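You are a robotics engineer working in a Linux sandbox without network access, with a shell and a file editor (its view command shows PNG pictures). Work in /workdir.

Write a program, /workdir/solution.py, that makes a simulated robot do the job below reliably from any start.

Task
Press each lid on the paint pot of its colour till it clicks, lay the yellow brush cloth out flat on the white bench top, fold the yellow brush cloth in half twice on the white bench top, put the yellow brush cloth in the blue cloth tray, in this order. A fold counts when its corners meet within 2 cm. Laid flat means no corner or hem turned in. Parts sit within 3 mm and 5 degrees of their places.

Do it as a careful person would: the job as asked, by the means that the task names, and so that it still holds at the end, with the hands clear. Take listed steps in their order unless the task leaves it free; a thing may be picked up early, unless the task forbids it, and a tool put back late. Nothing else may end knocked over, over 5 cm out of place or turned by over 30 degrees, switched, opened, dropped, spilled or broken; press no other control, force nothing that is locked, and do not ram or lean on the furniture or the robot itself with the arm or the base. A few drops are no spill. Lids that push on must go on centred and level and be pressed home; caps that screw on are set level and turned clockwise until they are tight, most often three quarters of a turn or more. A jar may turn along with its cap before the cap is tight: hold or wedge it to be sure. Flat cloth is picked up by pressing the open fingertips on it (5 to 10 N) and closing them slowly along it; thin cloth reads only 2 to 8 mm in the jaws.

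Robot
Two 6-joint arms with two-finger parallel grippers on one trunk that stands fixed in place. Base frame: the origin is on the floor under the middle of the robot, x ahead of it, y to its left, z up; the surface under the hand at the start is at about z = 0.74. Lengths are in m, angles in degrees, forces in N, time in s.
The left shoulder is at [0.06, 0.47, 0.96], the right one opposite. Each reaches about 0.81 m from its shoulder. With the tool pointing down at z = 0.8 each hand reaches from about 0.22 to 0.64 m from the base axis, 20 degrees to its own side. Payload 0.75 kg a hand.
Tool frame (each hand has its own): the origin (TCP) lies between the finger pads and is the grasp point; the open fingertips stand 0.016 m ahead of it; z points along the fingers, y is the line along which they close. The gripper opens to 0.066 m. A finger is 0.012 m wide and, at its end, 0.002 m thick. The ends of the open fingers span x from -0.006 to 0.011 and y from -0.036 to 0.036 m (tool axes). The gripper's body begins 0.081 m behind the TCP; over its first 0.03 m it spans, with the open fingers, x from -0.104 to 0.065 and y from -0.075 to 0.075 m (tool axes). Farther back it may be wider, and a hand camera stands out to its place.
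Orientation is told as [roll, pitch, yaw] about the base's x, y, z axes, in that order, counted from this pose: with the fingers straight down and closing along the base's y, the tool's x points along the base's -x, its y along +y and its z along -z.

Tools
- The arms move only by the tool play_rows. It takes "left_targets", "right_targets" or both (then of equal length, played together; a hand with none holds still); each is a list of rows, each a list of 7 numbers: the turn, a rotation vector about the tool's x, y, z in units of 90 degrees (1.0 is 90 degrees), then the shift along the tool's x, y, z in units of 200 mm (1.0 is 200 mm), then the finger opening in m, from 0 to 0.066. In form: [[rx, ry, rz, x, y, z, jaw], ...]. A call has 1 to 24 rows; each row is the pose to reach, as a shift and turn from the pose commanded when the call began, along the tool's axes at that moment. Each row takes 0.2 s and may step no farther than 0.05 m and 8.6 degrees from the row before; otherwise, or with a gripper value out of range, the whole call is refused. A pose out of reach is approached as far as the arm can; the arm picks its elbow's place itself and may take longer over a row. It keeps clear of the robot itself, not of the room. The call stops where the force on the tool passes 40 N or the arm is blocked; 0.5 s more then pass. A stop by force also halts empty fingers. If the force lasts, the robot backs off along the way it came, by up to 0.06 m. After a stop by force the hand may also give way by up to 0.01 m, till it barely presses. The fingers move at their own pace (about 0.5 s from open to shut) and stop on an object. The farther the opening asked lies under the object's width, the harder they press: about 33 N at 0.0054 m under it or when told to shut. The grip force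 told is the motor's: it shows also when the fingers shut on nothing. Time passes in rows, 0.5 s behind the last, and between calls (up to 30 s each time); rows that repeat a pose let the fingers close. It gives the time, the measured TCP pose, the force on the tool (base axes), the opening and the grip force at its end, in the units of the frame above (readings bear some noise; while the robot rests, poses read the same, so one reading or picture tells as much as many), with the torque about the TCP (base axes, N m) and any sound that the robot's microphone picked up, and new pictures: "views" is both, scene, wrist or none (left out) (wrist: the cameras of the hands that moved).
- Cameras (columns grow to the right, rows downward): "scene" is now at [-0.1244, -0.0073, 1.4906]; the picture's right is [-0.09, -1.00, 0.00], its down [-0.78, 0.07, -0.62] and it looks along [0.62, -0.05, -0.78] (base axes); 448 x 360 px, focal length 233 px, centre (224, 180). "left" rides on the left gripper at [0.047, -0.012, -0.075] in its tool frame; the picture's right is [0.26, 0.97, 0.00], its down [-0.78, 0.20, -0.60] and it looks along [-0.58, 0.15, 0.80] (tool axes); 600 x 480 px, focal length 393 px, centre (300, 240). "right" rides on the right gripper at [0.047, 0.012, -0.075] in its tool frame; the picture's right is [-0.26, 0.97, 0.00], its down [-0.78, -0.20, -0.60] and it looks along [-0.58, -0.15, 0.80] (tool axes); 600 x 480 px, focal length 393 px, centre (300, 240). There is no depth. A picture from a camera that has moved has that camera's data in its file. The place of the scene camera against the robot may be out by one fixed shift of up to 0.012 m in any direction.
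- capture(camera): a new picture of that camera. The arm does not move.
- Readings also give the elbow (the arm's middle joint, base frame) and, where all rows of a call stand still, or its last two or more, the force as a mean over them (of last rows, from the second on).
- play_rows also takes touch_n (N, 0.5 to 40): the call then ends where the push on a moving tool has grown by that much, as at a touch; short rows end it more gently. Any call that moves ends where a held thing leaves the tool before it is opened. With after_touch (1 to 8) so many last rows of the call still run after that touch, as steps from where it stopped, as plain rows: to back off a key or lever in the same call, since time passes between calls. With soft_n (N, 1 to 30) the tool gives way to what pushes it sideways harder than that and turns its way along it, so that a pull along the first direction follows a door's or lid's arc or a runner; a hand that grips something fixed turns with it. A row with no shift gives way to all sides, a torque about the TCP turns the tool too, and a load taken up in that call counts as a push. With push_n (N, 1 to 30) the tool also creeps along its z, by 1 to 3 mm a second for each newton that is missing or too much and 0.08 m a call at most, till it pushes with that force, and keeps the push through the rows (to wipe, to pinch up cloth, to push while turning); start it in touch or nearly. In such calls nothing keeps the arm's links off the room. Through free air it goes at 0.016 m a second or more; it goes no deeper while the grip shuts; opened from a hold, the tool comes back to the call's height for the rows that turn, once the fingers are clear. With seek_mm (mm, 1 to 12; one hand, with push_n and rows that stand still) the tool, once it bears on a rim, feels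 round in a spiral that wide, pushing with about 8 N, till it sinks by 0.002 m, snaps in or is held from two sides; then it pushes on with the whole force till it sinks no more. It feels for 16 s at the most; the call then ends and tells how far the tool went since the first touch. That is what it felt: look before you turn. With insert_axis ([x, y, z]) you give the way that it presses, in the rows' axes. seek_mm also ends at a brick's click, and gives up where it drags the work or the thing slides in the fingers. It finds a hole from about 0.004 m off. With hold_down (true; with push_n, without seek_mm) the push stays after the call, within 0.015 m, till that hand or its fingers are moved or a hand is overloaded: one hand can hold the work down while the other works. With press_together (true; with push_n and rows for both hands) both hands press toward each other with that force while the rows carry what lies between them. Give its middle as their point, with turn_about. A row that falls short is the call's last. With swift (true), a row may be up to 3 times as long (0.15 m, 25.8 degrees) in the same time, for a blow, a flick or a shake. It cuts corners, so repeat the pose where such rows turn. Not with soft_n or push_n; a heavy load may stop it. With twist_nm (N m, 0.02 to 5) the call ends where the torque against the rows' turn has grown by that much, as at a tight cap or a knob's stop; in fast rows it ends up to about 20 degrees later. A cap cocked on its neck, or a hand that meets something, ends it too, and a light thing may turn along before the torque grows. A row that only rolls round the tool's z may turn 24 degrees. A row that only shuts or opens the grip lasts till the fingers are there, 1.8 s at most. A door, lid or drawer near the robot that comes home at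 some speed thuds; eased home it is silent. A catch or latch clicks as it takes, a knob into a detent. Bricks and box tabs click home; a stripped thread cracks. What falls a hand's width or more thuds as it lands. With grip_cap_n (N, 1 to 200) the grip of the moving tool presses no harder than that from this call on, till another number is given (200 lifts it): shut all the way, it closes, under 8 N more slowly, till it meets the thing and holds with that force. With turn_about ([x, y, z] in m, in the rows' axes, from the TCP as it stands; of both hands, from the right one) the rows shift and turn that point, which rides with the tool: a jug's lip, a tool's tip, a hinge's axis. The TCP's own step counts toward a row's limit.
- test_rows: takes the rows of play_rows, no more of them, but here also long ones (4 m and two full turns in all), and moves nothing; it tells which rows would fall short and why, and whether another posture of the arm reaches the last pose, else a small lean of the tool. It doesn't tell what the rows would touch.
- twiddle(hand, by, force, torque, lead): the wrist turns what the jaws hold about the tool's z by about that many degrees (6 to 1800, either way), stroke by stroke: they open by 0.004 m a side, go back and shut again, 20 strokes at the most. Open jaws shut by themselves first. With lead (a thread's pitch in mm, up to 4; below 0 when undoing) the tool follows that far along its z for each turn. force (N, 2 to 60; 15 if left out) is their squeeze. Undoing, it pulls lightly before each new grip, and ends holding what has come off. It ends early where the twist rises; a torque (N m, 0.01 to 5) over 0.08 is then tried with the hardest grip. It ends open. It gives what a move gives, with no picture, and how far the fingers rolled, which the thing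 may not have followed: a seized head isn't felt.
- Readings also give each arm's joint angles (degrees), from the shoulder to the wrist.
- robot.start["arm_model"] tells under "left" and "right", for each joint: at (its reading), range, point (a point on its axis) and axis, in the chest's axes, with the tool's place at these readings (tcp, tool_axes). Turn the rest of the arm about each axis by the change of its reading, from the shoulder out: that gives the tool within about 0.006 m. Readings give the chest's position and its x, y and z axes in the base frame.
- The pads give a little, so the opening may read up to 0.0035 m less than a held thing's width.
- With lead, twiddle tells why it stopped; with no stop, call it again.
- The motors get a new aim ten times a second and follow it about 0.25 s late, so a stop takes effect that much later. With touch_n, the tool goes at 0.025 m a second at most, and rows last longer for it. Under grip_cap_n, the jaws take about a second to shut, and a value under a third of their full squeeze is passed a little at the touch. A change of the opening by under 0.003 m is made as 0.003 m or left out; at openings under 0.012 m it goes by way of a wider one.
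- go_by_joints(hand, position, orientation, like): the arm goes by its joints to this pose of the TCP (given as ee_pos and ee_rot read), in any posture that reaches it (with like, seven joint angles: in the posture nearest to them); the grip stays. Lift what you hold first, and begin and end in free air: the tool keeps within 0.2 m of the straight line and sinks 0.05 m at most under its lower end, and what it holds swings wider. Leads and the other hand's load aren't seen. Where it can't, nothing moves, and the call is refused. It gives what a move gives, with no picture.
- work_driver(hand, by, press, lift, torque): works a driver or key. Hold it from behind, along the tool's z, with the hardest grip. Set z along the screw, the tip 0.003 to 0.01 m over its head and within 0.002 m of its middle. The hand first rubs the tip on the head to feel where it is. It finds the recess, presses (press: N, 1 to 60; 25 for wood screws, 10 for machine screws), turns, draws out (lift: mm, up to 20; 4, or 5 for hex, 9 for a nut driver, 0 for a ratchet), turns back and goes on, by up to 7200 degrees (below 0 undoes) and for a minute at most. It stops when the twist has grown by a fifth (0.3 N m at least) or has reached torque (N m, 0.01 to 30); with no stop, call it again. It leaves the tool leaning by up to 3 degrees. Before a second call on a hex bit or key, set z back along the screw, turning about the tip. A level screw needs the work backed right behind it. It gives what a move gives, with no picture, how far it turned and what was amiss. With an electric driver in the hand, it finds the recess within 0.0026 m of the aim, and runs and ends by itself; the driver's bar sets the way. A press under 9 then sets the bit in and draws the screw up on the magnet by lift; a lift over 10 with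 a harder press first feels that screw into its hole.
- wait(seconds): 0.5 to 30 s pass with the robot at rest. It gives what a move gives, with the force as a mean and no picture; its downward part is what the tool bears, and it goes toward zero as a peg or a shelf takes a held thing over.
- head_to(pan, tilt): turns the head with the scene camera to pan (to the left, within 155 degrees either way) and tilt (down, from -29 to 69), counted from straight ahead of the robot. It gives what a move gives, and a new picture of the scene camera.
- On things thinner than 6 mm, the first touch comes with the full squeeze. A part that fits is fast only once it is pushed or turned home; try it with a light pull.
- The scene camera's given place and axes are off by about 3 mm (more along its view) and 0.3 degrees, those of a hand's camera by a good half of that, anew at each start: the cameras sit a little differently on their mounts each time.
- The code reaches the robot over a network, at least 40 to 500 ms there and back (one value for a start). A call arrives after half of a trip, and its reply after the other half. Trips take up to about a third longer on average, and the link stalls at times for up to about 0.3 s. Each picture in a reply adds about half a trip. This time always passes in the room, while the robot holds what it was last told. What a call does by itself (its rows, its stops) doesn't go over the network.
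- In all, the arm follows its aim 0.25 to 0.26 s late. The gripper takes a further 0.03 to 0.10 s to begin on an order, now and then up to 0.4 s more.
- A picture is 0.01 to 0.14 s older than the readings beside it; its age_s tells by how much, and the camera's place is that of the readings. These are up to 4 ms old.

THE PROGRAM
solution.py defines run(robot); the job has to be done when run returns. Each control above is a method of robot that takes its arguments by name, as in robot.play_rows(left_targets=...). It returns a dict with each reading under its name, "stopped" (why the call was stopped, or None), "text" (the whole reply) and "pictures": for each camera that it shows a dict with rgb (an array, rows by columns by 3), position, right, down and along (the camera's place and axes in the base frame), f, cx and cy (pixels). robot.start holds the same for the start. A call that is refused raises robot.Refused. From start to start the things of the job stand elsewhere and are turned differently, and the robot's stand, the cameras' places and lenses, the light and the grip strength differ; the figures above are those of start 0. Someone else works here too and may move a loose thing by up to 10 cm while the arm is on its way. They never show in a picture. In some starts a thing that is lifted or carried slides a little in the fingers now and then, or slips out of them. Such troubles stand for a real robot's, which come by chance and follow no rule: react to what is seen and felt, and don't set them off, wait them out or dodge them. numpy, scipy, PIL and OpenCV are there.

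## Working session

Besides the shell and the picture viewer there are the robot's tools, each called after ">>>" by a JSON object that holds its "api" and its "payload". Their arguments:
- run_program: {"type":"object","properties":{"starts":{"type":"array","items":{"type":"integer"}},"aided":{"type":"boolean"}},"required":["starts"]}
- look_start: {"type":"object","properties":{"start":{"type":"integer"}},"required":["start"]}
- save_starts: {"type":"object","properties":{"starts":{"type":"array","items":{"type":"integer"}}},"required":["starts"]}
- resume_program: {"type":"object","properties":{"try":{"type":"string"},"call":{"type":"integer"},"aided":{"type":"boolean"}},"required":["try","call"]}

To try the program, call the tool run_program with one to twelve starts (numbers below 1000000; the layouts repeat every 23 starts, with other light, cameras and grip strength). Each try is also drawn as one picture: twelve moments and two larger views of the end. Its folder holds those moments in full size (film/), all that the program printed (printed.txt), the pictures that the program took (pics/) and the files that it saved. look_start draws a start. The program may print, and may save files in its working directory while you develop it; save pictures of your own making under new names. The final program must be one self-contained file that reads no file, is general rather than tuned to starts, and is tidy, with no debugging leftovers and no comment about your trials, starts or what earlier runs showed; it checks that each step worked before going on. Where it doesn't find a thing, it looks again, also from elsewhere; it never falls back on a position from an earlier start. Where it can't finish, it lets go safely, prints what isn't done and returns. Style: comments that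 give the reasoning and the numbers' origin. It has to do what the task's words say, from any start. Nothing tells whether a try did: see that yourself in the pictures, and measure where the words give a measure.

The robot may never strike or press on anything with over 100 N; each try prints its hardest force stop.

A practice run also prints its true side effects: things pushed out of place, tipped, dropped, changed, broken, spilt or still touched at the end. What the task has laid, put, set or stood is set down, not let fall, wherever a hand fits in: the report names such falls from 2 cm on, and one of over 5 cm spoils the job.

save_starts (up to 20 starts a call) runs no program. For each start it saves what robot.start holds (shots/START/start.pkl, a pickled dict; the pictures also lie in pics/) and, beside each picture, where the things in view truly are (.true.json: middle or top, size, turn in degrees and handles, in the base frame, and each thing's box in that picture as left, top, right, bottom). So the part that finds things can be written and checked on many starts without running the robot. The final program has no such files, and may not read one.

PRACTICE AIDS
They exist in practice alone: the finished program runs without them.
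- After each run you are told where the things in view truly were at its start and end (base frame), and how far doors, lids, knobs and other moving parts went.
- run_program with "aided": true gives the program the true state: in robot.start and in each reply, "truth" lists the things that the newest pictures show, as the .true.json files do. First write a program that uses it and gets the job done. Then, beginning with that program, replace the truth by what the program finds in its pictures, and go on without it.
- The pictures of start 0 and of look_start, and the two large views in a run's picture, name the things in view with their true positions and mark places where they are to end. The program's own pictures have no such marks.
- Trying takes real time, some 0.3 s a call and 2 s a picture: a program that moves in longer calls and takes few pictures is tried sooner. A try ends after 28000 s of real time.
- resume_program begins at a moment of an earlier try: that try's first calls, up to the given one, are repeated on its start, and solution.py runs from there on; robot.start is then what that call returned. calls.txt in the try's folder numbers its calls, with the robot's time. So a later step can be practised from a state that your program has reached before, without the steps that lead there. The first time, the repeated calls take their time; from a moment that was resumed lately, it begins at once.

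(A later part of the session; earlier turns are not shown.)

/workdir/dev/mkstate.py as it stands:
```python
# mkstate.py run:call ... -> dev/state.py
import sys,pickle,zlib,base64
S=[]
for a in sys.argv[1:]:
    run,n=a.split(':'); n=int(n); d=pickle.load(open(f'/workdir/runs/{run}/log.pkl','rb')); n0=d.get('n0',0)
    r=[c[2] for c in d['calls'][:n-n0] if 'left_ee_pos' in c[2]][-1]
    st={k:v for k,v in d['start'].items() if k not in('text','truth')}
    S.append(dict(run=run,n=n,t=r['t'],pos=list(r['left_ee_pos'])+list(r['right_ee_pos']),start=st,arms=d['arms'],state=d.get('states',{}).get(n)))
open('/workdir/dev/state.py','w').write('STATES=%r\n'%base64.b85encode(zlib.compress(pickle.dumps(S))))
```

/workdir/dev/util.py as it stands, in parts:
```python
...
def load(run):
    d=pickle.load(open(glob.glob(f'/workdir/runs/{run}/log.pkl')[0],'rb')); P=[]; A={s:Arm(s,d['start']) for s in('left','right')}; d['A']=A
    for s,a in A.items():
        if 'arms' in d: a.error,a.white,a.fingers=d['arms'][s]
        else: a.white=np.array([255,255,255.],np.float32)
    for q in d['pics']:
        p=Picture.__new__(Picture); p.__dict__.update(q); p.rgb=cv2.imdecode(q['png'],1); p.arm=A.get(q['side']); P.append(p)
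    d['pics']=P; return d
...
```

```bash
cd /workdir; cat dev/proxy.py; cat dev/t4.py; cat dev/fake.py
```

```text
# ==== development only
import pickle, time, builtins, traceback, os
class Proxy:
    def __init__(s,robot):
        s._r=robot; s.start=robot.start; s.Refused=robot.Refused; s.log=[('start',{},dict(robot.start))]; s.truth={}; s.t0=time.time(); s.n=0; s.states={}
        s._note(robot.start)
    def _note(s,r):
        s.t=r.get('t',getattr(s,'t',0))
        for t in r.get('truth') or []: s.truth[t['name']]=t
    def __getattr__(s,name):
        def call(**kw):
            s.n+=1
            if time.time()-s.t0>CAP[0]: raise TimeUp()
            if RIG: s.states[s.n-1]={a.side:(a.aim,a.command,a.jaw,a.push) for a in RIG[0].arms}
            try: r=getattr(s._r,name)(**kw)
            except s.Refused: s.log.append((name,kw,{})); raise
            s._note(r); d=dict(r)
            if d.get('pictures'): d['pictures']={c:{k:v for k,v in p.items() if k!='rgb'} for c,p in d['pictures'].items()}
            s.log.append((name,kw,d))
            if 'left_ee_pos' in r:
                extra=[x for x in r['text'].split('\n') if not x.startswith(('left','right','t:','chest','head pan','stops so far'))]
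                if extra: say('   >>',' | '.join(extra)[:200])
            return r
        return call
LOG=open('log.txt','w'); PX=None; PICS=[]; NOTES=[]
def fmt(a):
    if isinstance(a,np.ndarray): return np.array2string(a,precision=4,suppress_small=True,max_line_width=200).replace('\n','')
    if isinstance(a,(float,np.floating)): return '%.4g'%a
    if isinstance(a,(list,tuple)): return '['+', '.join(fmt(x) for x in a)+']'
    return str(a)
def say(*a): print('[%d %.0f/%.0f]'%(PX.n,PX.t,time.time()-PX.t0),*map(fmt,a),file=LOG,flush=True)
_look=Rig.look
def _look2(s,arm=None):
    p=_look(s,arm); p.n=PX.n; p.truth={t['name']:t for t in PX.log[-1][2].get('truth') or []}; p.tag=getattr(PX,'__dict__').get('tag','')
    d={k:v for k,v in p.__dict__.items() if k in('focal','centre','told','position','axes','joints','width','tip','tool','n','truth','tag')}
    d['png']=cv2.imencode('.jpg',p.rgb,[1,96,cv2.IMWRITE_JPEG_SAMPLING_FACTOR,cv2.IMWRITE_JPEG_SAMPLING_FACTOR_444])[1]; d['side']=arm.side if arm else 'scene'; PICS.append(d); return p
Rig.look=_look2
def tag(t): PX.tag=t; say('##',t)
def dump():
    if RIG: PX.states[PX.n]={a.side:(a.aim,a.command,a.jaw,a.push) for a in RIG[0].arms}
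    out=PICS
    st={k:v for k,v in PX.start.items() if k!='pictures'}
    pickle.dump(dict(pics=out,calls=PX.log[1:],states=PX.states,n0=PX.__dict__.get('n0',0),start=st,notes=NOTES,arms={a.side:(a.error,a.white,a.fingers) for a in RIG[0].arms} if RIG else None),open('log.pkl','wb'))
RIG=[]
_init=Rig.__init__
def _init2(s,r): _init(s,r); RIG.append(s)
Rig.__init__=_init2
JOB=run; CAP=[1e9]
class TimeUp(BaseException): pass
def run(robot):
    global PX
    PX=Proxy(robot)
    try: main(PX)
    except TimeUp: say('TIME UP'); print('dev time cap')
    except Exception: say(traceback.format_exc()); print(traceback.format_exc().strip().split("\n")[-1][-90:])
    finally:
        import resource; say('end, MB',resource.getrusage(0).ru_maxrss//1024); dump()

def resumed(robot):
    """Rig for a resumed try; STATES comes from dev/mkstate.py. None when the try begins afresh."""
    if robot.start.get('t',1)==0: return None
    import base64,zlib
    r=robot._r.wait(seconds=.5); S=pickle.loads(zlib.decompress(base64.b85decode(STATES)))
    s=min(S,key=lambda s:abs(s['t']-r['t'])+1000*norm(np.array(s['pos'])-np.r_[r['left_ee_pos'],r['right_ee_pos']]))
    robot.start=s['start']; robot.n=s['n']+1; robot.n0=s['n']+1; rig=Rig(robot); rig.take(r); robot._note(r)
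    for a in rig.arms:
        a.error,a.white,a.fingers=s['arms'][a.side]
        if s['state']: a.aim,a.command,a.jaw,a.push=s['state'][a.side]
        else: a.aim=a.q.copy(); rig.swing(a,a.position,a.axes)
    say('resumed',s['run'],s['n']); return rig
from fake import *
from lay2 import things,rect as trect
import sol,sys,traceback
rig=fake('023_start2')
rig.settle=lambda *a,**k:0
def swing_to(arm,q,h):
    rig.keep_apart({arm:np.linspace(arm.aim,q,20)}); arm.aim=arm.q=q
rig.swing_to=swing_to
worst=[99,9,9]
def play(rows,**k):
    for a,r in rows.items():
        a.command,a.jaw,a.aim,a.push=r[-1]; a.q=a.aim; a.width=.002 if a.jaw==0 else a.jaw
        p=[np.degrees(x[2][4]) for x in r]; worst[0]=min(worst[0],min(np.abs(p)))
        for x in r:
            p,ax=a.true_pose(x[2]); b=p+BODY@ax.T; worst[2]=min(worst[2],b[:,2].min())
            if not np.all((b[:,0]>ROBOT_FRONT)|(b[:,2]>ROBOT_FRONT_TOP)): print('BODY',a.side,p.round(3)); break
    worst[1]=min(worst[1],gap(rig.left.aimed,rig.right.aimed))
rig.play=play
def filled(corners):
    return cv2.fillPoly(np.zeros(PLAN.shape,np.uint8),[np.round(PLAN.cells(corners)).astype(np.int32)],1)>0
def corners(x0,x1,y,w,yaw=0):
    c=np.array([(x0+x1)/2,y,0]); return np.array([c+i*heading(yaw)*(x1-x0)/2+j*heading(yaw+90)*w/2 for i,j in((1,1),(1,-1),(-1,-1),(-1,1))])
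def rect(*a): return Outline(filled(corners(*a)))
def home():
    for a in rig.arms: a.aim=a.q=a.joints_for(np.array([.38,y+a.sign*.3,1.04]),side_on(a,-10)); a.jaw=OPEN
res=[]
def T(name,f):
    home(); worst[:]=99,9,9
    try:
        f()
        if worst[0]<12 or worst[1]<.008 or worst[2]<.79: res.append('%s p%.0f g%.3f b%.3f'%(name,*worst))
    except Setback as e: res.append('%s FAIL %s %s'%(name,str(e)[:22],' '.join('%s:%d'%(x.name,x.lineno) for x in traceback.extract_tb(e.__traceback__)[2:4])))
def shut(*arms):
    for a in arms or rig.arms: a.jaw=0;a.width=.002
S={}
class Pic: pass
rig.look=lambda a=None:(S.setdefault('looks',[]).append(a),Pic())[1]
sol.box_in=lambda *a:S['tray']
sol.cloth_plan=lambda *a,**k:(S['mask'],None)
def lac(r,l):
    rig.move({arm:[Way(at_height(arm.aimed[0],max(arm.aimed[0][2],.9)),jaw=OPEN)] for arm in rig.arms})
    for arm in sorted(rig.arms,key=lambda arm:-arm.sign*(arm.aimed[0][1]-l)): rig.swing(arm,[.38,l+arm.sign*.3,1.04],side_on(arm,-10))
    return S['next']
sol.look_at_cloth=lac
def tail(r,arm):
    h=r.other(arm); t=h.position-S['L'][0]*UP; return [(arm.position,unit(t-arm.position))] if abs(t[2]-.915)<.16 else []
sol.sight_tail=tail
_tt=sol.take_tail
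def tt(*a):
    r=_tt(*a); S['L'].pop(0); return r
sol.take_tail=tt
_ca=sol.far_corners; VIEWS=[]
def ca(r,lane):
    c=_ca(r,lane)
    for a in r.arms:
        p,ax=a.aimed; cam=p+ax@[.047,-.012*a.sign,-.091]; C=ax@np.array([[.26*a.sign,.97,0],[-.78,.2*a.sign,-.6],[-.58,.15*a.sign,.8]]).T
        def px(P): l=(P-cam)@C; return (l[...,:2]/l[...,2:].clip(.001)*393+[300,240]).clip(-3000,3000).astype(np.int32)
        VIEWS.append([px(c[r.other(a)]+d).tolist() for d in ([0,0,0],[.03,0,0],[0,.03,0],[0,-.03,0])])
    return c
sol.far_corners=ca
for s in map(int,sys.argv[1:]):
    res.clear(); Tt=things(s); t=dict(Tt['cloth tray']); t['size']=[.23,.29]; S['tray']=trect(t); st=Tt['paint pot strip']
    pots={c:Round(POT,np.array(st['centre'])+[0,0,.017]+k*.0595*heading(st['yaw'])) for c,k in zip(COLOURS,(-1.5,-.5,.5,1.5))}
    room=Room(pots,trect(Tt['paint pot board'])[:,1].min()); y=-.05
    def clear():
        sol.measure_lid=lambda r,a,c,g:(look_aslant(r,a,g.top,a.outward(g.top)+np.array([10,40,70,100])),look_aslant(r,a,g.top,a.outward(g.top)-np.array([60,40,90,20])),g)[2]
        def fr(g,*a): g.score=1; return g
        sol.fit_round=fr; sol.centre_round=fr; sol.holds_lid=lambda a:True
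        _p=Tray.push
        def push(t,r,d): _p(t,r,d); S['tray']=S['tray']+d*t.rightward; res.append('push %.3f'%d)
        Tray.push=push; room.clear(rig); Tray.push=_p
        if len(room.tray.pictures)!=2: res.append('tray pics %d'%len(room.tray.pictures))
    T('clear',clear); y=room.lane
    for yaw in(-5,0,5):
        S['next']=rect(.27,.48,y,.298); S['mask']=filled(corners(.2,.485,y,.295,yaw))
        for sol.INSET in(.02,.05,.06): T('f1 %d %.2f'%(yaw,sol.INSET),lambda:fold_across(rig,rect(.268,.683,y,.295,yaw),y))
        for dx in(-.015,0,.025):
            for sol.K_INSET in(.055,.1): T('f2 %d %.2f'%(yaw,dx),lambda:fold_along(rig,rect(.268+dx,.48+dx,y+.01,.298,yaw),room))
        m=room.tray.middle; S['mask']=filled(corners(m[0]-.105,m[0]+.105,m[1],.158,bearing(room.tray.rightward)+90))
        for sol.TRAY_END in(1,-1): T('tray%d %d'%(yaw,sol.TRAY_END),lambda:put_in_tray(rig,rect(.268,.48,y-.07,.158,yaw),room))
        T('lay',lambda:(take_near_end(rig,rect(.268,.683,y,.295,yaw)),lay_out(rig,y)))
        T('edge',lambda:straighten(rig,rect(.22,.61,y,.295,yaw),room))
    for a in rig.arms:
      for L in([.3,.46],[.25,.46]):
        S['L']=list(L); T('diag'+a.side[0],lambda:(park(rig,rig.other(a)),rig.go(a,[.4,-.05,.8],facing(a,[.4,-.05])),shut(a),hold_diagonal(rig,a,y)))
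    for a in rig.arms: T('down1',lambda:(shut(a),put_down(rig,y)))
    T('down2',lambda:(shut(),put_down(rig,y))); T('restore',lambda:room.restore(rig))
    print(s,'lane %.3f left %.3f'%(y,room.left),'strip',room.strip_shift.round(3),*res,sep=' | ')
print(VIEWS[8:10])
from util import *
def fake(run='020_start2',quiet=False):
    d=load(run)
    class F:
        Refused=Exception
        start=d['start']
    rig=Rig(F())
    for a in rig.arms: a.error=d['A'][a.side].error
    def play(rows,**k):
        for a,r in rows.items():
            a.command,a.jaw,a.aim,a.push=r[-1]; a.q=a.aim; a.width=.002
            print(a.side,len(r),'minpitch %.0f'%min(np.degrees(x[2][4]) for x in r),a.position.round(3),'lean %.0f'%np.degrees(norm(lean_and_yaw(a.axes)[0])),end=' | ')
        print('gap %.3f'%gap(rig.left.aimed,rig.right.aimed))
    rig.play=play; rig.wait=lambda *a:0
    return rig
```

```bash
cd /workdir; RE="VARIANT|F1 |F2 |EDGE|AHEAD|SETBACK|OUT|TAIL" N=190 dev/sm 029 0 2 | head -120; ls runs/029_start0 | head; ls runs | tail -20
```

```text
== 0
17 20s spread: share 0.19 [191 163] yaw 9 0000 open 0.22 d [ 96 135 205 46 230 79] top 0.812
40 69s TAIL right 0 0.389 w 3.5 1.6
60 111s TAIL left 0 0.396 w 1.6 0.8
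80 155s TAIL right 0 0.399 w 1.1 1.1
100 198s TAIL left 0 0.426 w 1.1 0.0
113 220s TAIL left 40 0.420 w 1.1 7.3
150 302s spread:lay_out share 0.83 [392 297] yaw -3 0111 open 0.88 d [374 275 374 297 496 441] top 0.764
166 340s straighten:draw_back share 0.98 [421 303] yaw -5 1111 FLAT open 1 d [413 289 411 296 509 501] top 0.753
177 360s tap_test: share 0.97 [424 302] yaw -6 1111 FLAT open 1 d [410 291 411 293 510 497] top 0.752
177 360s VARIANT 0 INSET 0.02 PRESS 0 K 0.055 END 1
178 360s SETBACK the cloth is out of reach first<grip_along<take_edge<take_edge<fold_across
195 382s spread:put_down share 0.97 [425 302] yaw -6 1111 FLAT open 1 d [410 291 411 293 510 497] top 0.752
207 406s spread:draw_back share 0.98 [422 305] yaw -2 1111 FLAT open 1 d [416 288 406 295 510 497] top 0.753
220 430s tap_test: share 0.98 [428 301] yaw -4 1111 FLAT open 1 d [410 292 412 293 511 497] top 0.753
220 430s VARIANT 0 INSET 0.05 PRESS 0 K 0.1 END -1
230 448s EDGE left pin 0.042 from tip (in,aside,up) [-38 38 -1]
230 448s EDGE right pin 0.042 from tip (in,aside,up) [-23 -20 -10]
235 455s AHEAD [464 31] [ 454 -261] true [459 31] [ 447 -263]
241 465s F1 held L [-57 -15] R [-51 50] z [5 1 3 2] far [458 30] [ 448 -264]
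254 485s fold_across: share 0.44 [190 304] yaw 7 1111 open 0.45 d [ 76 225 51 292 276 251] top 0.765
255 485s F1 folded L [-44 -26] R [-65 39] z [4 1 3 3] far [471 32] [ 511 -257]
264 506s EDGE right pin 0.044 from tip (in,aside,up) [-18 40 10] [-52 77 -13]
267 512s F2 held [-117 117] [-120 77] [-40 43] z [23 6 36 5] max 166 at [ 509 -252] open 0.24 top 0.797
277 527s fold_along:fold_across share 0.22 [208 157] yaw 10 1100 open 0.25 d [ 66 106 23 148 163 95] top 0.796
278 527s F2 folded [-129 99] [-126 77] [-43 41] z [11 6 35 6] max 163 at [ 512 -253] open 0.25 top 0.796
288 548s EDGE right pin 0.048 from tip (in,aside,up) [25 47 -3] [ 23 27 -11] [117 -37 24]
306 581s F2 in tray [84 14] [29 13] [37 -6] z [14 12 21 5] max 86 at [ 504 -538] open 0.25 top 0.781
322 601s spread:put_down share 0.25 [238 167] yaw -21 0000 open 0.25 d [41 52 55 33 86 22] top 0.781
343 649s TAIL left 0 0.385 w 2.4 1.9
363 692s TAIL right 0 0.443 w 1.9 1.9
401 779s spread:lay_out share 0.92 [396 316] yaw 0 0111 open 0.95 d [371 282 399 296 482 479] top 0.767
416 816s straighten:draw_back share 0.97 [416 306] yaw 2 1111 FLAT open 0.99 d [404 285 410 289 497 499] top 0.753
428 837s tap_test: share 0.99 [418 305] yaw 1 1111 FLAT open 0.99 d [409 288 408 294 499 504] top 0.753
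428 837s VARIANT 13 INSET 0.02 PRESS 6 K 0.08 END -1
429 837s SETBACK the cloth is out of reach first<grip_along<take_edge<take_edge<fold_across
446 860s spread:put_down share 0.99 [420 304] yaw 1 1111 FLAT open 0.99 d [409 288 408 294 499 504] top 0.753
458 883s spread:draw_back share 0.99 [418 306] yaw 1 1111 FLAT open 1 d [408 285 412 295 500 505] top 0.753
472 908s tap_test: share 0.99 [421 304] yaw -1 1111 FLAT open 1 d [411 288 409 294 500 506] top 0.754
472 908s VARIANT 13 INSET 0.05 PRESS 6 K 0.055 END -1
473 908s SETBACK the cloth is out of reach first<grip_along<take_edge<take_edge<fold_across
490 931s spread:put_down share 0.99 [420 304] yaw -0 1111 FLAT open 1 d [411 288 409 294 500 506] top 0.754
500 951s spread:draw_back share 0.99 [421 306] yaw -1 1111 FLAT open 1 d [407 286 411 295 499 505] top 0.753
512 973s tap_test: share 0.98 [419 305] yaw -1 1111 open 1 d [410 288 408 294 499 505] top 0.754
512 973s VARIANT 13 INSET 0.02 PRESS 0 K 0.1 END 1
513 973s SETBACK the cloth is out of reach first<grip_along<take_edge<take_edge<fold_across
530 995s spread:put_down share 0.99 [420 305] yaw -1 1111 FLAT open 1 d [410 288 408 294 499 505] top 0.754
551 1044s TAIL right 0 0.463 w 2.4 1.9
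596 1144s spread:lay_out share 0.76 [281 372] yaw -2 0010 open 0.78 d [236 250 318 242 296 426] top 0.766
609 1171s straighten:draw_back share 0.76 [310 345] yaw 1 0011 open 0.77 d [276 244 260 281 368 381] top 0.768
609 1171s SETBACK the cloth doesn't reach the bench's edge across_at<hang_over_edge<straighten<spread<_run_code
626 1193s spread:put_down share 0.77 [312 344] yaw 0 0011 open 0.77 d [276 244 260 281 368 381] top 0.768
== 2
17 19s spread: share 0.21 [196 173] yaw 3 0010 open 0.23 d [101 122 190 86 222 102] top 0.809
41 83s TAIL left 0 0.453 w 0.8 2.8
79 167s spread:lay_out share 0.94 [413 316] yaw -2 0011 open 0.94 d [375 246 373 297 489 432] top 0.768
100 216s straighten:draw_back share 0.99 [420 304] yaw 0 1111 FLAT open 1 d [413 286 415 292 511 499] top 0.748
101 216s VARIANT 2 INSET 0.02 PRESS 6 K 0.1 END 1
112 235s EDGE left pin 0.042 from tip (in,aside,up) [-4 40 12]
112 235s EDGE right pin 0.042 from tip (in,aside,up) [ -8 -22 -2]
117 242s AHEAD [448 28] [ 439 -265] true [438 32] [ 431 -261]
125 255s F1 held L [-32 7] R [-36 12] z [27 1 10 2] far [441 28] [ 431 -262]
142 282s fold_across: share 0.46 [220 320] yaw 0 1000 open 0.48 d [ 55 263 31 292 293 268] top 0.774
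143 282s F1 folded L [31 -2] R [46 27] z [ 6 1 16 1] far [442 29] [ 434 -263]
158 322s EDGE right pin 0.039 from tip (in,aside,up) [-52 72 -12] [-37 34 -6]
164 333s F2 held [-57 89] [-41 80] [45 26] z [19 14 14 2] max 120 at [ 434 -260] open 0.23 top 0.794
179 357s fold_along:fold_across share 0.22 [221 177] yaw 18 1001 open 0.25 d [ 54 118 31 67 91 99] top 0.789
180 357s F2 folded [-68 56] [-51 31] [46 26] z [25 32 15 2] max 118 at [ 434 -261] open 0.25 top 0.789
189 380s EDGE right pin 0.048 from tip (in,aside,up) [ 54 17 -11] [44 48 -4] [-41 38 -5] [ -8 73 -15]
207 413s F2 in tray [-29 -79] [ 2 -111] [ 75 -84] z [22 26 5 5] max 113 at [ 455 -454] open 0.23 top 0.794
223 433s spread:put_down share 0.23 [226 158] yaw 2 0100 open 0.23 d [113 105 45 113 86 81] top 0.794
244 486s TAIL left 0 0.202 w 3.2 1.6
263 523s TAIL right 0 0.428 w 1.6 2.0
301 606s spread:lay_out share 0.77 [412 324] yaw 0 0001 open 0.79 d [373 251 389 135 485 349] top 0.77
316 643s straighten:draw_back share 0.80 [427 257] yaw 2 1111 open 0.81 d [412 218 398 142 474 405] top 0.762
316 643s SETBACK the cloth doesn't lie flat spread<_run_code<_run_module_as_main
333 664s spread:put_down share 0.80 [428 257] yaw 1 1111 open 0.81 d [412 218 398 142 474 405] top 0.762
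354 713s TAIL left 0 0.299 w 1.6 2.4
374 754s TAIL right 0 0.342 w 2.4 2.4
394 797s TAIL left 0 0.358 w 2.4 0.0
407 817s TAIL left 40 0.358 w 2.4 1.6
427 860s TAIL right 0 0.358 w 1.6 2.0
434 880s SETBACK no two opposite corners were found hold_diagonal<spread<_run_code<_run_module_as_main
453 907s spread:put_down share 0.17 [279 120] yaw -18 0000 open 0.21 d [112 58 194 99 129 191] top 0.824
474 960s TAIL left 0 0.267 w 4.8 1.6
493 1001s TAIL right 0 0.434 w 1.6 7.6
calls.txt
film
film.png
log.pkl
log.txt
pics
printed.txt
solution.py
028_start14
028_start15
028_start16
028_start2
028_start22
028_start5
028_start6
028_start9
029_start0
029_start1
029_start11
029_start12
029_start14
029_start15
029_start16
029_start2
029_start22
029_start5
029_start6
029_start9
```

```bash
cd /workdir; RE="VARIANT|F1 folded|F2 (held|folded|in)|SETBACK.*(fold|tow|tray)" N=130 dev/sm 028 0 1 2 5 6 9 11 12 14 15 16 22 | sed -E 's/^[0-9]+ [0-9]+s //; s/ at .*//' ; sed -n '/def fold_along/,/^def put_in/p' dev/src_ctx10/80_fold.py
```

```text
== 0
VARIANT 0 0.052 2 hang 3
== 1
VARIANT 1 0.04 2 K 6
F1 folded L [-11 11] R [-56 31] z [14 1 4 1] far [498 21] [ 514 -256]
== 2
VARIANT 2 0.052 2 K 3
== 5
VARIANT 5 0.052 1 fold 6
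SETBACK the cloth isn't in the fingers still_held<lay_edge<fold_across<_run_code<_run_module_as_main
== 6
VARIANT 6 0.04 2 hang 3
SETBACK the cloth is out of reach first<grip_along<take_edge<take_edge<fold_across
== 9
VARIANT 9 0.052 2 hang 6
F1 folded L [ -43 -158] R [-16 9] z [18 3 23 6] far [499 72] [ 499 -219]
== 11
VARIANT 11 0.04 1 fold 3
F1 folded L [-32 -1] R [-25 14] z [19 1 19 2] far [517 57] [ 509 -234]
F2 held [19 96] [42 96] [-28 73] z [16 1 9 9] max 105
F2 folded [-18 -11] [ -1 -11] [-65 -23] z [6 1 7 1] max 69
F2 in tray [-19 5] [-2 5] [-62 -6] z [ 9 5 10 5] max 62
== 12
VARIANT 12 0.052 2 K 6
== 14
VARIANT 14 0.052 2 hang 3
SETBACK the cloth isn't in the fingers still_held<lay_edge<fold_across<_run_code<_run_module_as_main
== 15
VARIANT 15 0.052 1 fold 6
F1 folded L [ -44 -156] R [-151 -268] z [ 3 21 3 5] far [ 304 -358] [ 522 -510]
F2 held [-228 -19] [-228 139] [-119 -77] z [33 19 27 5] max 267
F2 folded [-230 18] [-228 138] [-120 -73] z [27 20 24 5] max 267
SETBACK a pose is out of reach move<tow<_run_code<_run_module_as_main
F2 in tray [-231 26] [-230 136] [-119 -80] z [30 21 40 5] max 268
== 16
VARIANT 16 0.04 2 hang 3
SETBACK stopped in row 12 (right hand): the arm was blocked; the commanded pose is now the measured one play<move<lay_edg
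== 22
VARIANT 22 0.052 2 K 6
SETBACK the cloth isn't in the fingers still_held<lay_edge<fold_across<_run_code<_run_module_as_main
def fold_along(rig, outline, room):
    """The second fold, from right to left. Returns the new outline."""
    edges, ends = {}, {}
    side = {sign: unit(outline.corner(1, sign) - outline.corner(-1, sign)) for sign in (1, -1)}
    for arm, end, angle in ((rig.left, -1, F_ANGLE), (rig.right, 1, 0)):
        places = []
        for sign in (-1, 1):
            across, lengthwise = sign * np.cross(side[sign], UP), -end * side[sign]
            inward = np.cos(np.radians(angle)) * across + np.sin(np.radians(angle)) * lengthwise
            inset = INSET * (lengthwise if angle < 30 else across if angle > 60 else 0)
            places.append((outline.corner(end, sign) + inset, inward, across))
        edges[arm] = places[0][:2]
        point, inward, across = places[1]
        outward = arm.outward(point)
        yaw = outward + wrap(bearing(inward) + 90 - outward, 180)
        ends[arm] = point + PIN * inward + SHORT_OF * across, tool_axes(yaw)
    take_edge(rig, edges, 0.004)
    carry_over(rig, ends, [(0.15, 0.045), (0.35, 0.08), (0.55, 0.095), (0.75, 0.08), (0.92, 0.045), (1, 0.016)])
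    let_fall_open(rig, outline.across)
    return look_at_cloth(rig, room.lane)


def towing(way, lean):
    """Axes for drawing a fold along `way`: closing along it, the fingers leaning back to the cloth."""
    return tool_axes(bearing(way) + 90, lean, bearing(-way))


def put_in_tray(rig, outline, room):
```

```bash
cd /workdir; RE="VARIANT|F1 folded|F2 (folded|in)" N=130 dev/sm 029 0 1 2 5 6 9 11 12 14 15 16 22 | sed -E 's/^([0-9]+) [0-9]+s /\1 /; s/ at .*//; s/ far .*//' | grep -B1 -A2 "F1 folded" | grep -v '^--'; cd dev; cat util.py | head -40; python3 -c "
from util import *
d=load('029_start5')
ps=[p for p in d['pics'] if 'folded' in p['tag']] if isinstance(d['pics'][0],dict) else [p for p in d['pics'] if 'folded' in p.tag]
p=ps[0]; t=p['truth'] if isinstance(p,dict) else p.truth
print(t['yellow brush cloth']); print(t.get('cloth tray'))
"
```

```text
220 VARIANT 0 INSET 0.05 PRESS 0 K 0.1 END -1
255 F1 folded L [-44 -26] R [-65 39] z [4 1 3 3]
278 F2 folded [-129 99] [-126 77] [-43 41] z [11 6 35 6] max 163
306 F2 in tray [84 14] [29 13] [37 -6] z [14 12 21 5] max 86
401 VARIANT 5 INSET 0.05 PRESS 0 K 0.08 END 1
435 F1 folded L [2 5] R [ 7 13] z [10 1 17 1]
463 F2 folded [-18 -34] [-17 -14] [11 12] z [6 4 3 1] max 54
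490 F2 in tray [-35 -48] [-28 -31] [1 9] z [ 6 9 16 10] max 68
101 VARIANT 2 INSET 0.02 PRESS 6 K 0.1 END 1
143 F1 folded L [31 -2] R [46 27] z [ 6 1 16 1]
180 F2 folded [-68 56] [-51 31] [46 26] z [25 32 15 2] max 118
207 F2 in tray [-29 -79] [ 2 -111] [ 75 -84] z [22 26 5 5] max 113
221 VARIANT 5 INSET 0.05 PRESS 6 K 0.055 END -1
260 F1 folded L [ 9 -7] R [24 9] z [ 2 1 12 1]
288 F2 folded [51 10] [19 9] [25 2] z [ 1 10 1 1] max 52
313 F2 in tray [ 49 -18] [19 -8] [ 24 -21] z [ 5 11 5 5] max 52
445 VARIANT 5 INSET 0.02 PRESS 0 K 0.1 END 1
480 F1 folded L [-7 6] R [13 -1] z [ 9 6 13 1]
503 F2 folded [-36 23] [-13 36] [15 -1] z [18 12 7 1] max 57
== 6
207 VARIANT 6 INSET 0.02 PRESS 0 K 0.08 END -1
242 F1 folded L [-1 1] R [1 2] z [15 5 6 1]
268 F2 folded [ -6 -31] [-7 -9] [2 2] z [1 5 2 1] max 34
293 F2 in tray [ 67 -223] [ 118 -221] [10 3] z [5 5 1 1] max 251
157 VARIANT 9 INSET 0.05 PRESS 0 K 0.1 END -1
192 F1 folded L [ 5 -3] R [-7 2] z [ 1 1 17 1]
217 F2 folded [ -5 -23] [ -8 -16] [1 2] z [2 7 4 1] max 26
244 F2 in tray [ 0 -88] [ 22 -113] [22 5] z [ 5 20 5 5] max 119
169 VARIANT 14 INSET 0.02 PRESS 0 K 0.1 END 1
202 F1 folded L [ 1 -3] R [1 2] z [2 1 7 1]
226 F2 folded [-66 51] [-55 116] [1 1] z [ 4 37 3 1] max 133
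251 F2 in tray [-56 31] [ 1 100] [ 2 -20] z [ 8 35 11 5] max 122
400 VARIANT 14 INSET 0.05 PRESS 0 K 0.08 END 1
435 F1 folded L [ 1 -3] R [-5 8] z [13 1 16 1]
== 15
184 VARIANT 9 INSET 0.05 PRESS 0 K 0.055 END -1
220 F1 folded L [ 35 -21] R [15 8] z [11 1 12 2]
242 F2 folded [ 10 -15] [-29 4] [16 7] z [19 26 17 1] max 46
267 F2 in tray [-56 206] [ -8 240] [13 4] z [ 1 1 28 5] max 240
94 VARIANT 16 INSET 0.02 PRESS 6 K 0.08 END -1
133 F1 folded L [-60 -2] R [-29 17] z [23 1 13 1]
166 F2 folded [-30 3] [-67 71] [-22 13] z [ 3 14 18 1] max 98
192 F2 in tray [ 96 -95] [ 59 -88] [ 57 -11] z [12 8 5 5] max 135
409 VARIANT 16 INSET 0.05 PRESS 6 K 0.055 END -1
446 F1 folded L [-1 0] R [16 -4] z [ 3 1 17 1]
473 F2 folded [-54 -44] [ 17 277] [16 -6] z [27 1 17 1] max 330
498 F2 in tray [ 63 -80] [31 53] [ 57 -123] z [ 5 5 5 17] max 178
99 VARIANT 22 INSET 0.05 PRESS 6 K 0.1 END -1
138 F1 folded L [-57 -16] R [30 23] z [4 1 5 3]
169 F2 folded [-3 32] [-52 91] [31 23] z [15 6 5 3] max 107
194 F2 in tray [19 27] [23 53] [36 -1] z [11 48 13 8] max 70
import pickle,numpy as np,cv2,glob
from sol import *
np.set_printoptions(suppress=True,linewidth=200,precision=4)
class FakeArm:
    def __init__(s,side): s.side=side; s.sign=1 if side=='left' else -1
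def load(run):
    d=pickle.load(open(glob.glob(f'/workdir/runs/{run}/log.pkl')[0],'rb')); P=[]; A={s:Arm(s,d['start']) for s in('left','right')}; d['A']=A
    for s,a in A.items():
        if 'arms' in d: a.error,a.white,a.fingers=d['arms'][s]
        else: a.white=np.array([255,255,255.],np.float32)
    for q in d['pics']:
        p=Picture.__new__(Picture); p.__dict__.update(q); p.rgb=cv2.imdecode(q['png'],1); p.arm=A.get(q['side']); P.append(p)
    d['pics']=P; return d
def sheet(ims,name='a',cols=4,w=400,labels=None,h=None):
    T=[]; h=h or int(w*ims[0].shape[0]/ims[0].shape[1])
    for k,im in enumerate(ims):
        if im.dtype==bool: im=im*255
        im=np.clip(im,0,255).astype(np.uint8)
        if im.ndim==2: im=np.dstack([im]*3)
        im=np.ascontiguousarray(im[:,:,::-1])
        im=cv2.resize(im,(w,h),interpolation=cv2.INTER_AREA if w<im.shape[1] else cv2.INTER_CUBIC)
        cv2.putText(im,str(labels[k] if labels else k),(4,16),0,0.5,(0,0,255),2); T.append(im)
    while len(T)%cols: T.append(T[0]*0)
    cv2.imwrite(f'/workdir/dev/{name}.png',np.vstack([np.hstack(T[i:i+cols]) for i in range(0,len(T),cols)]))
def show(runs,cols=4,w=400,f=lambda p:True,name='a'):
    P=[p for r in runs.split() for p in load(r)['pics'] if p.tag and f(p)]
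    sheet([p.rgb[90:290,100:350] if p.side=='scene' else p.rgb for p in P],name,cols,w,[f'{p.n} {p.tag}' for p in P])
def ortho(P,G,z=.742):
    """blend of the two hand pictures, seen from above"""
    im=[np.dstack([p.from_above(p.balanced()[...,k]*235,G,z) for k in range(3)]) for p in P]
    h=[p.from_above(1-p.hidden(),G,z) for p in P]; w=np.linspace(0,1,G.shape[1])[None,:]
    wa=h[0]*(w+.01)**6; wb=h[1]*(1.01-w)**6
    return ((im[0]*wa[...,None]+im[1]*wb[...,None])/(wa+wb+1e-12)[...,None])[::-1,::-1]
def looks(run,tags):
    P=load(run)['pics']
    return [(P[i],P[i+1],P[i+2]) for i in range(len(P)-2) if P[i].side=='left' and P[i+1].side=='right' and P[i+2].side=='scene' and re.fullmatch(tags,P[i].tag)]
{'name': 'yellow brush cloth', 'centre': [0.367, -0.112, 0.743], 'corners': [[0.254, -0.253, 0.741], [0.468, -0.257, 0.752], [0.47, 0.021, 0.742], [0.274, 0.045, 0.743]], 'top_z': 0.761, 'own_corners': [[0.444, -0.266, 0.741], [0.468, -0.257, 0.752], [0.47, 0.021, 0.742], [0.461, 0.028, 0.741]], 'lies_open': 0.52}
{'name': 'cloth tray', 'top': [0.449, -0.436, 0.744], 'size': [0.224, 0.284], 'yaw': -90.0}
```

```bash
cd /workdir; RE="F2 |EDGE|moved|PINCH take" N=170 dev/sm 028 11 15 | tail -32; cat dev/v3.py; cat dev/v15.py
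```

```text
== 11
172 335s PINCH take_edge [2, 2.4]
175 335s EDGE left from tip (in,aside,up) [ 2 18 -8]
175 335s EDGE right from tip (in,aside,up) [ -4 -21 2]
175 335s moved [41 -5] [-18 9] [38 5] [-6 5]
202 381s PINCH take_edge [2.7]
204 381s EDGE right from tip (in,aside,up) [ 28 -24 10] [-48 -72 -15]
204 381s moved [-1 -7] [-1 -7] [-47 56] [-27 -7]
210 391s F2 held [19 96] [42 96] [-28 73] z [16 1 9 9] max 105 at [474 -46] open 0.24 top 0.779
213 395s F2 opened [22 92] [40 92] [-24 80] z [ 8 1 6 11] max 101 at [476 -42] open 0.24 top 0.783
222 406s F2 folded [-18 -11] [ -1 -11] [-65 -23] z [6 1 7 1] max 69 at [517 61] open 0.25 top 0.789
227 424s PINCH take_edge [3.4]
229 424s EDGE right from tip (in,aside,up) [ 75 -39 -6]
229 424s moved [ 9 -2] [ 9 -5] [9 6] [13 -5]
232 431s F2 towing [-19 -6] [-1 -5] [-63 -20] z [10 1 9 2] max 66 at [ 531 -161] open 0.2 top 0.823
234 436s F2 towed [-18 4] [-1 4] [-61 -6] z [ 9 5 10 6] max 61 at [ 554 -344] open 0.23 top 0.796
247 454s F2 in tray [-19 5] [-2 5] [-62 -6] z [ 9 5 10 5] max 62 at [ 555 -344] open 0.26 top 0.785
== 15
207 402s PINCH take_edge [10.4, 2.3]
210 402s EDGE left from tip (in,aside,up) [-4 21 -1]
210 402s EDGE right from tip (in,aside,up) [-1 -4 3]
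210 402s moved [48 1] [-7 1] [47 14] [-6 -2]
242 457s PINCH take_edge [2.1]
244 457s EDGE right from tip (in,aside,up)
244 457s moved [0 3] [-1 -4] [-58 34] [ 0 -3]
250 466s F2 held [-228 -19] [-228 139] [-119 -77] z [33 19 27 5] max 267 at [ 530 -506] open 0.29 top 0.798
253 469s F2 opened [-232 -14] [-228 141] [-118 -73] z [29 20 19 5] max 268 at [ 529 -509] open 0.29 top 0.797
262 480s F2 folded [-230 18] [-228 138] [-120 -73] z [27 20 24 5] max 267 at [ 529 -506] open 0.29 top 0.791
269 503s PINCH take_edge [3.9]
271 503s EDGE right from tip (in,aside,up) [-25 -29 22]
271 503s moved [1 9] [ 0 -1] [ 3 -6] [2 1]
272 503s F2 in tray [-231 26] [-230 136] [-119 -80] z [30 21 40 5] max 268 at [ 531 -505] open 0.26 top 0.797
from util import *
import sys
ims=[];lab=[]
for r,tags in [a.split(':',1) for a in sys.argv[1:]]:
  for l in looks(r,tags):
    t=l[2].truth.get('yellow brush cloth'); o=np.array(t['own_corners']); m=np.array(t['centre'])
    h=.24 if t['lies_open']>.6 else .18
    G=Grid(m[0]-h,m[0]+h,m[1]-h,m[1]+h,h/200); im=np.ascontiguousarray(np.clip(ortho(l[:2],G),0,255).astype(np.uint8))
    for k,c in enumerate(o):
        u,v=(np.array(G.shape[::-1])-1-G.cells(c)).astype(int); cv2.circle(im,(u,v),3,(255,0,0),-1); cv2.putText(im,'%d %d'%(k,(c[2]-.74)*1000),(u+4,v+10*(k%2)),0,.45,(255,0,0),1)
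    ims.append(im); lab.append(r+' '+l[0].tag+' %d'%l[0].n)
c=min(len(ims),5); sheet(ims,'a',c,min(480,1950//c),lab)
from util import *
import sys
ims=[];lab=[]
for a in sys.argv[2:]:
  r,ns=a.split(':'); ns=[int(n) for n in ns.split(',')]
  for l in looks(r,'.*'):
    if l[2].n not in ns: continue
    t=l[2].truth.get('yellow brush cloth'); o=np.array(t['own_corners']); m=np.array(t['centre'])
    h=.25 if t['lies_open']>.6 else .19
    G=Grid(m[0]-h,m[0]+h,m[1]-h,m[1]+h,h/200); im=np.ascontiguousarray(np.clip(ortho(l[:2],G),0,255).astype(np.uint8))
    for k,c in enumerate(o):
        u,v=(np.array(G.shape[::-1])-1-G.cells(c)).astype(int); cv2.circle(im,(u,v),2,(255,0,0),-1); cv2.putText(im,'%d'%((c[2]-.74)*1000),(u+4,v+10*(k%2)),0,.45,(255,0,0),1)
    ims.append(im); lab.append(r[4:]+' '+l[0].tag[-10:]+' %d'%l[2].n)
c=int(sys.argv[1]); sheet(ims,'a',c,min(480,1950//c),lab)
```

```bash
cd /workdir; RE="RAISED|TAPPED" N=100 dev/sm 029 0 1 5 6 9 11 12 14 15 16; cd dev; python3 v15.py 4 029_start6:241,267 029_start9:191,216 029_start11:201,225 029_start5:479,502 && echo ok
```

```text
== 0
167 340s RAISED [ 3 1 13 1] open 1 top 0.753
177 360s TAPPED [ 3 1 12 1] open 1 top 0.752
208 406s RAISED [ 3 1 13 1] open 1 top 0.753
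220 430s TAPPED [ 3 1 13 1] open 1 top 0.753
417 816s RAISED [ 2 13 1 1] open 0.99 top 0.753
428 837s TAPPED [ 1 13 1 1] open 0.99 top 0.753
459 883s RAISED [ 1 13 1 1] open 1 top 0.753
472 908s TAPPED [ 1 14 1 1] open 1 top 0.754
501 951s RAISED [ 1 13 1 1] open 1 top 0.753
512 973s TAPPED [ 1 14 1 1] open 1 top 0.754
== 1
400 860s RAISED [ 1 8 3 17] open 1 top 0.757
== 5
221 483s RAISED [1 6 1 1] open 1 top 0.748
445 946s RAISED [4 1 1 1] open 0.99 top 0.751
== 6
207 437s RAISED [5 1 5 1] open 1 top 0.753
== 9
157 321s RAISED [1 4 1 1] open 1 top 0.749
== 11
== 12
== 14
169 374s RAISED [7 1 1 8] open 1 top 0.755
400 859s RAISED [1 1 1 1] open 1 top 0.749
== 15
184 340s RAISED [1 1 1 1] open 1 top 0.745
== 16
94 201s RAISED [1 6 1 1] open 1 top 0.747
409 859s RAISED [1 7 4 1] open 0.99 top 0.755
ok
```

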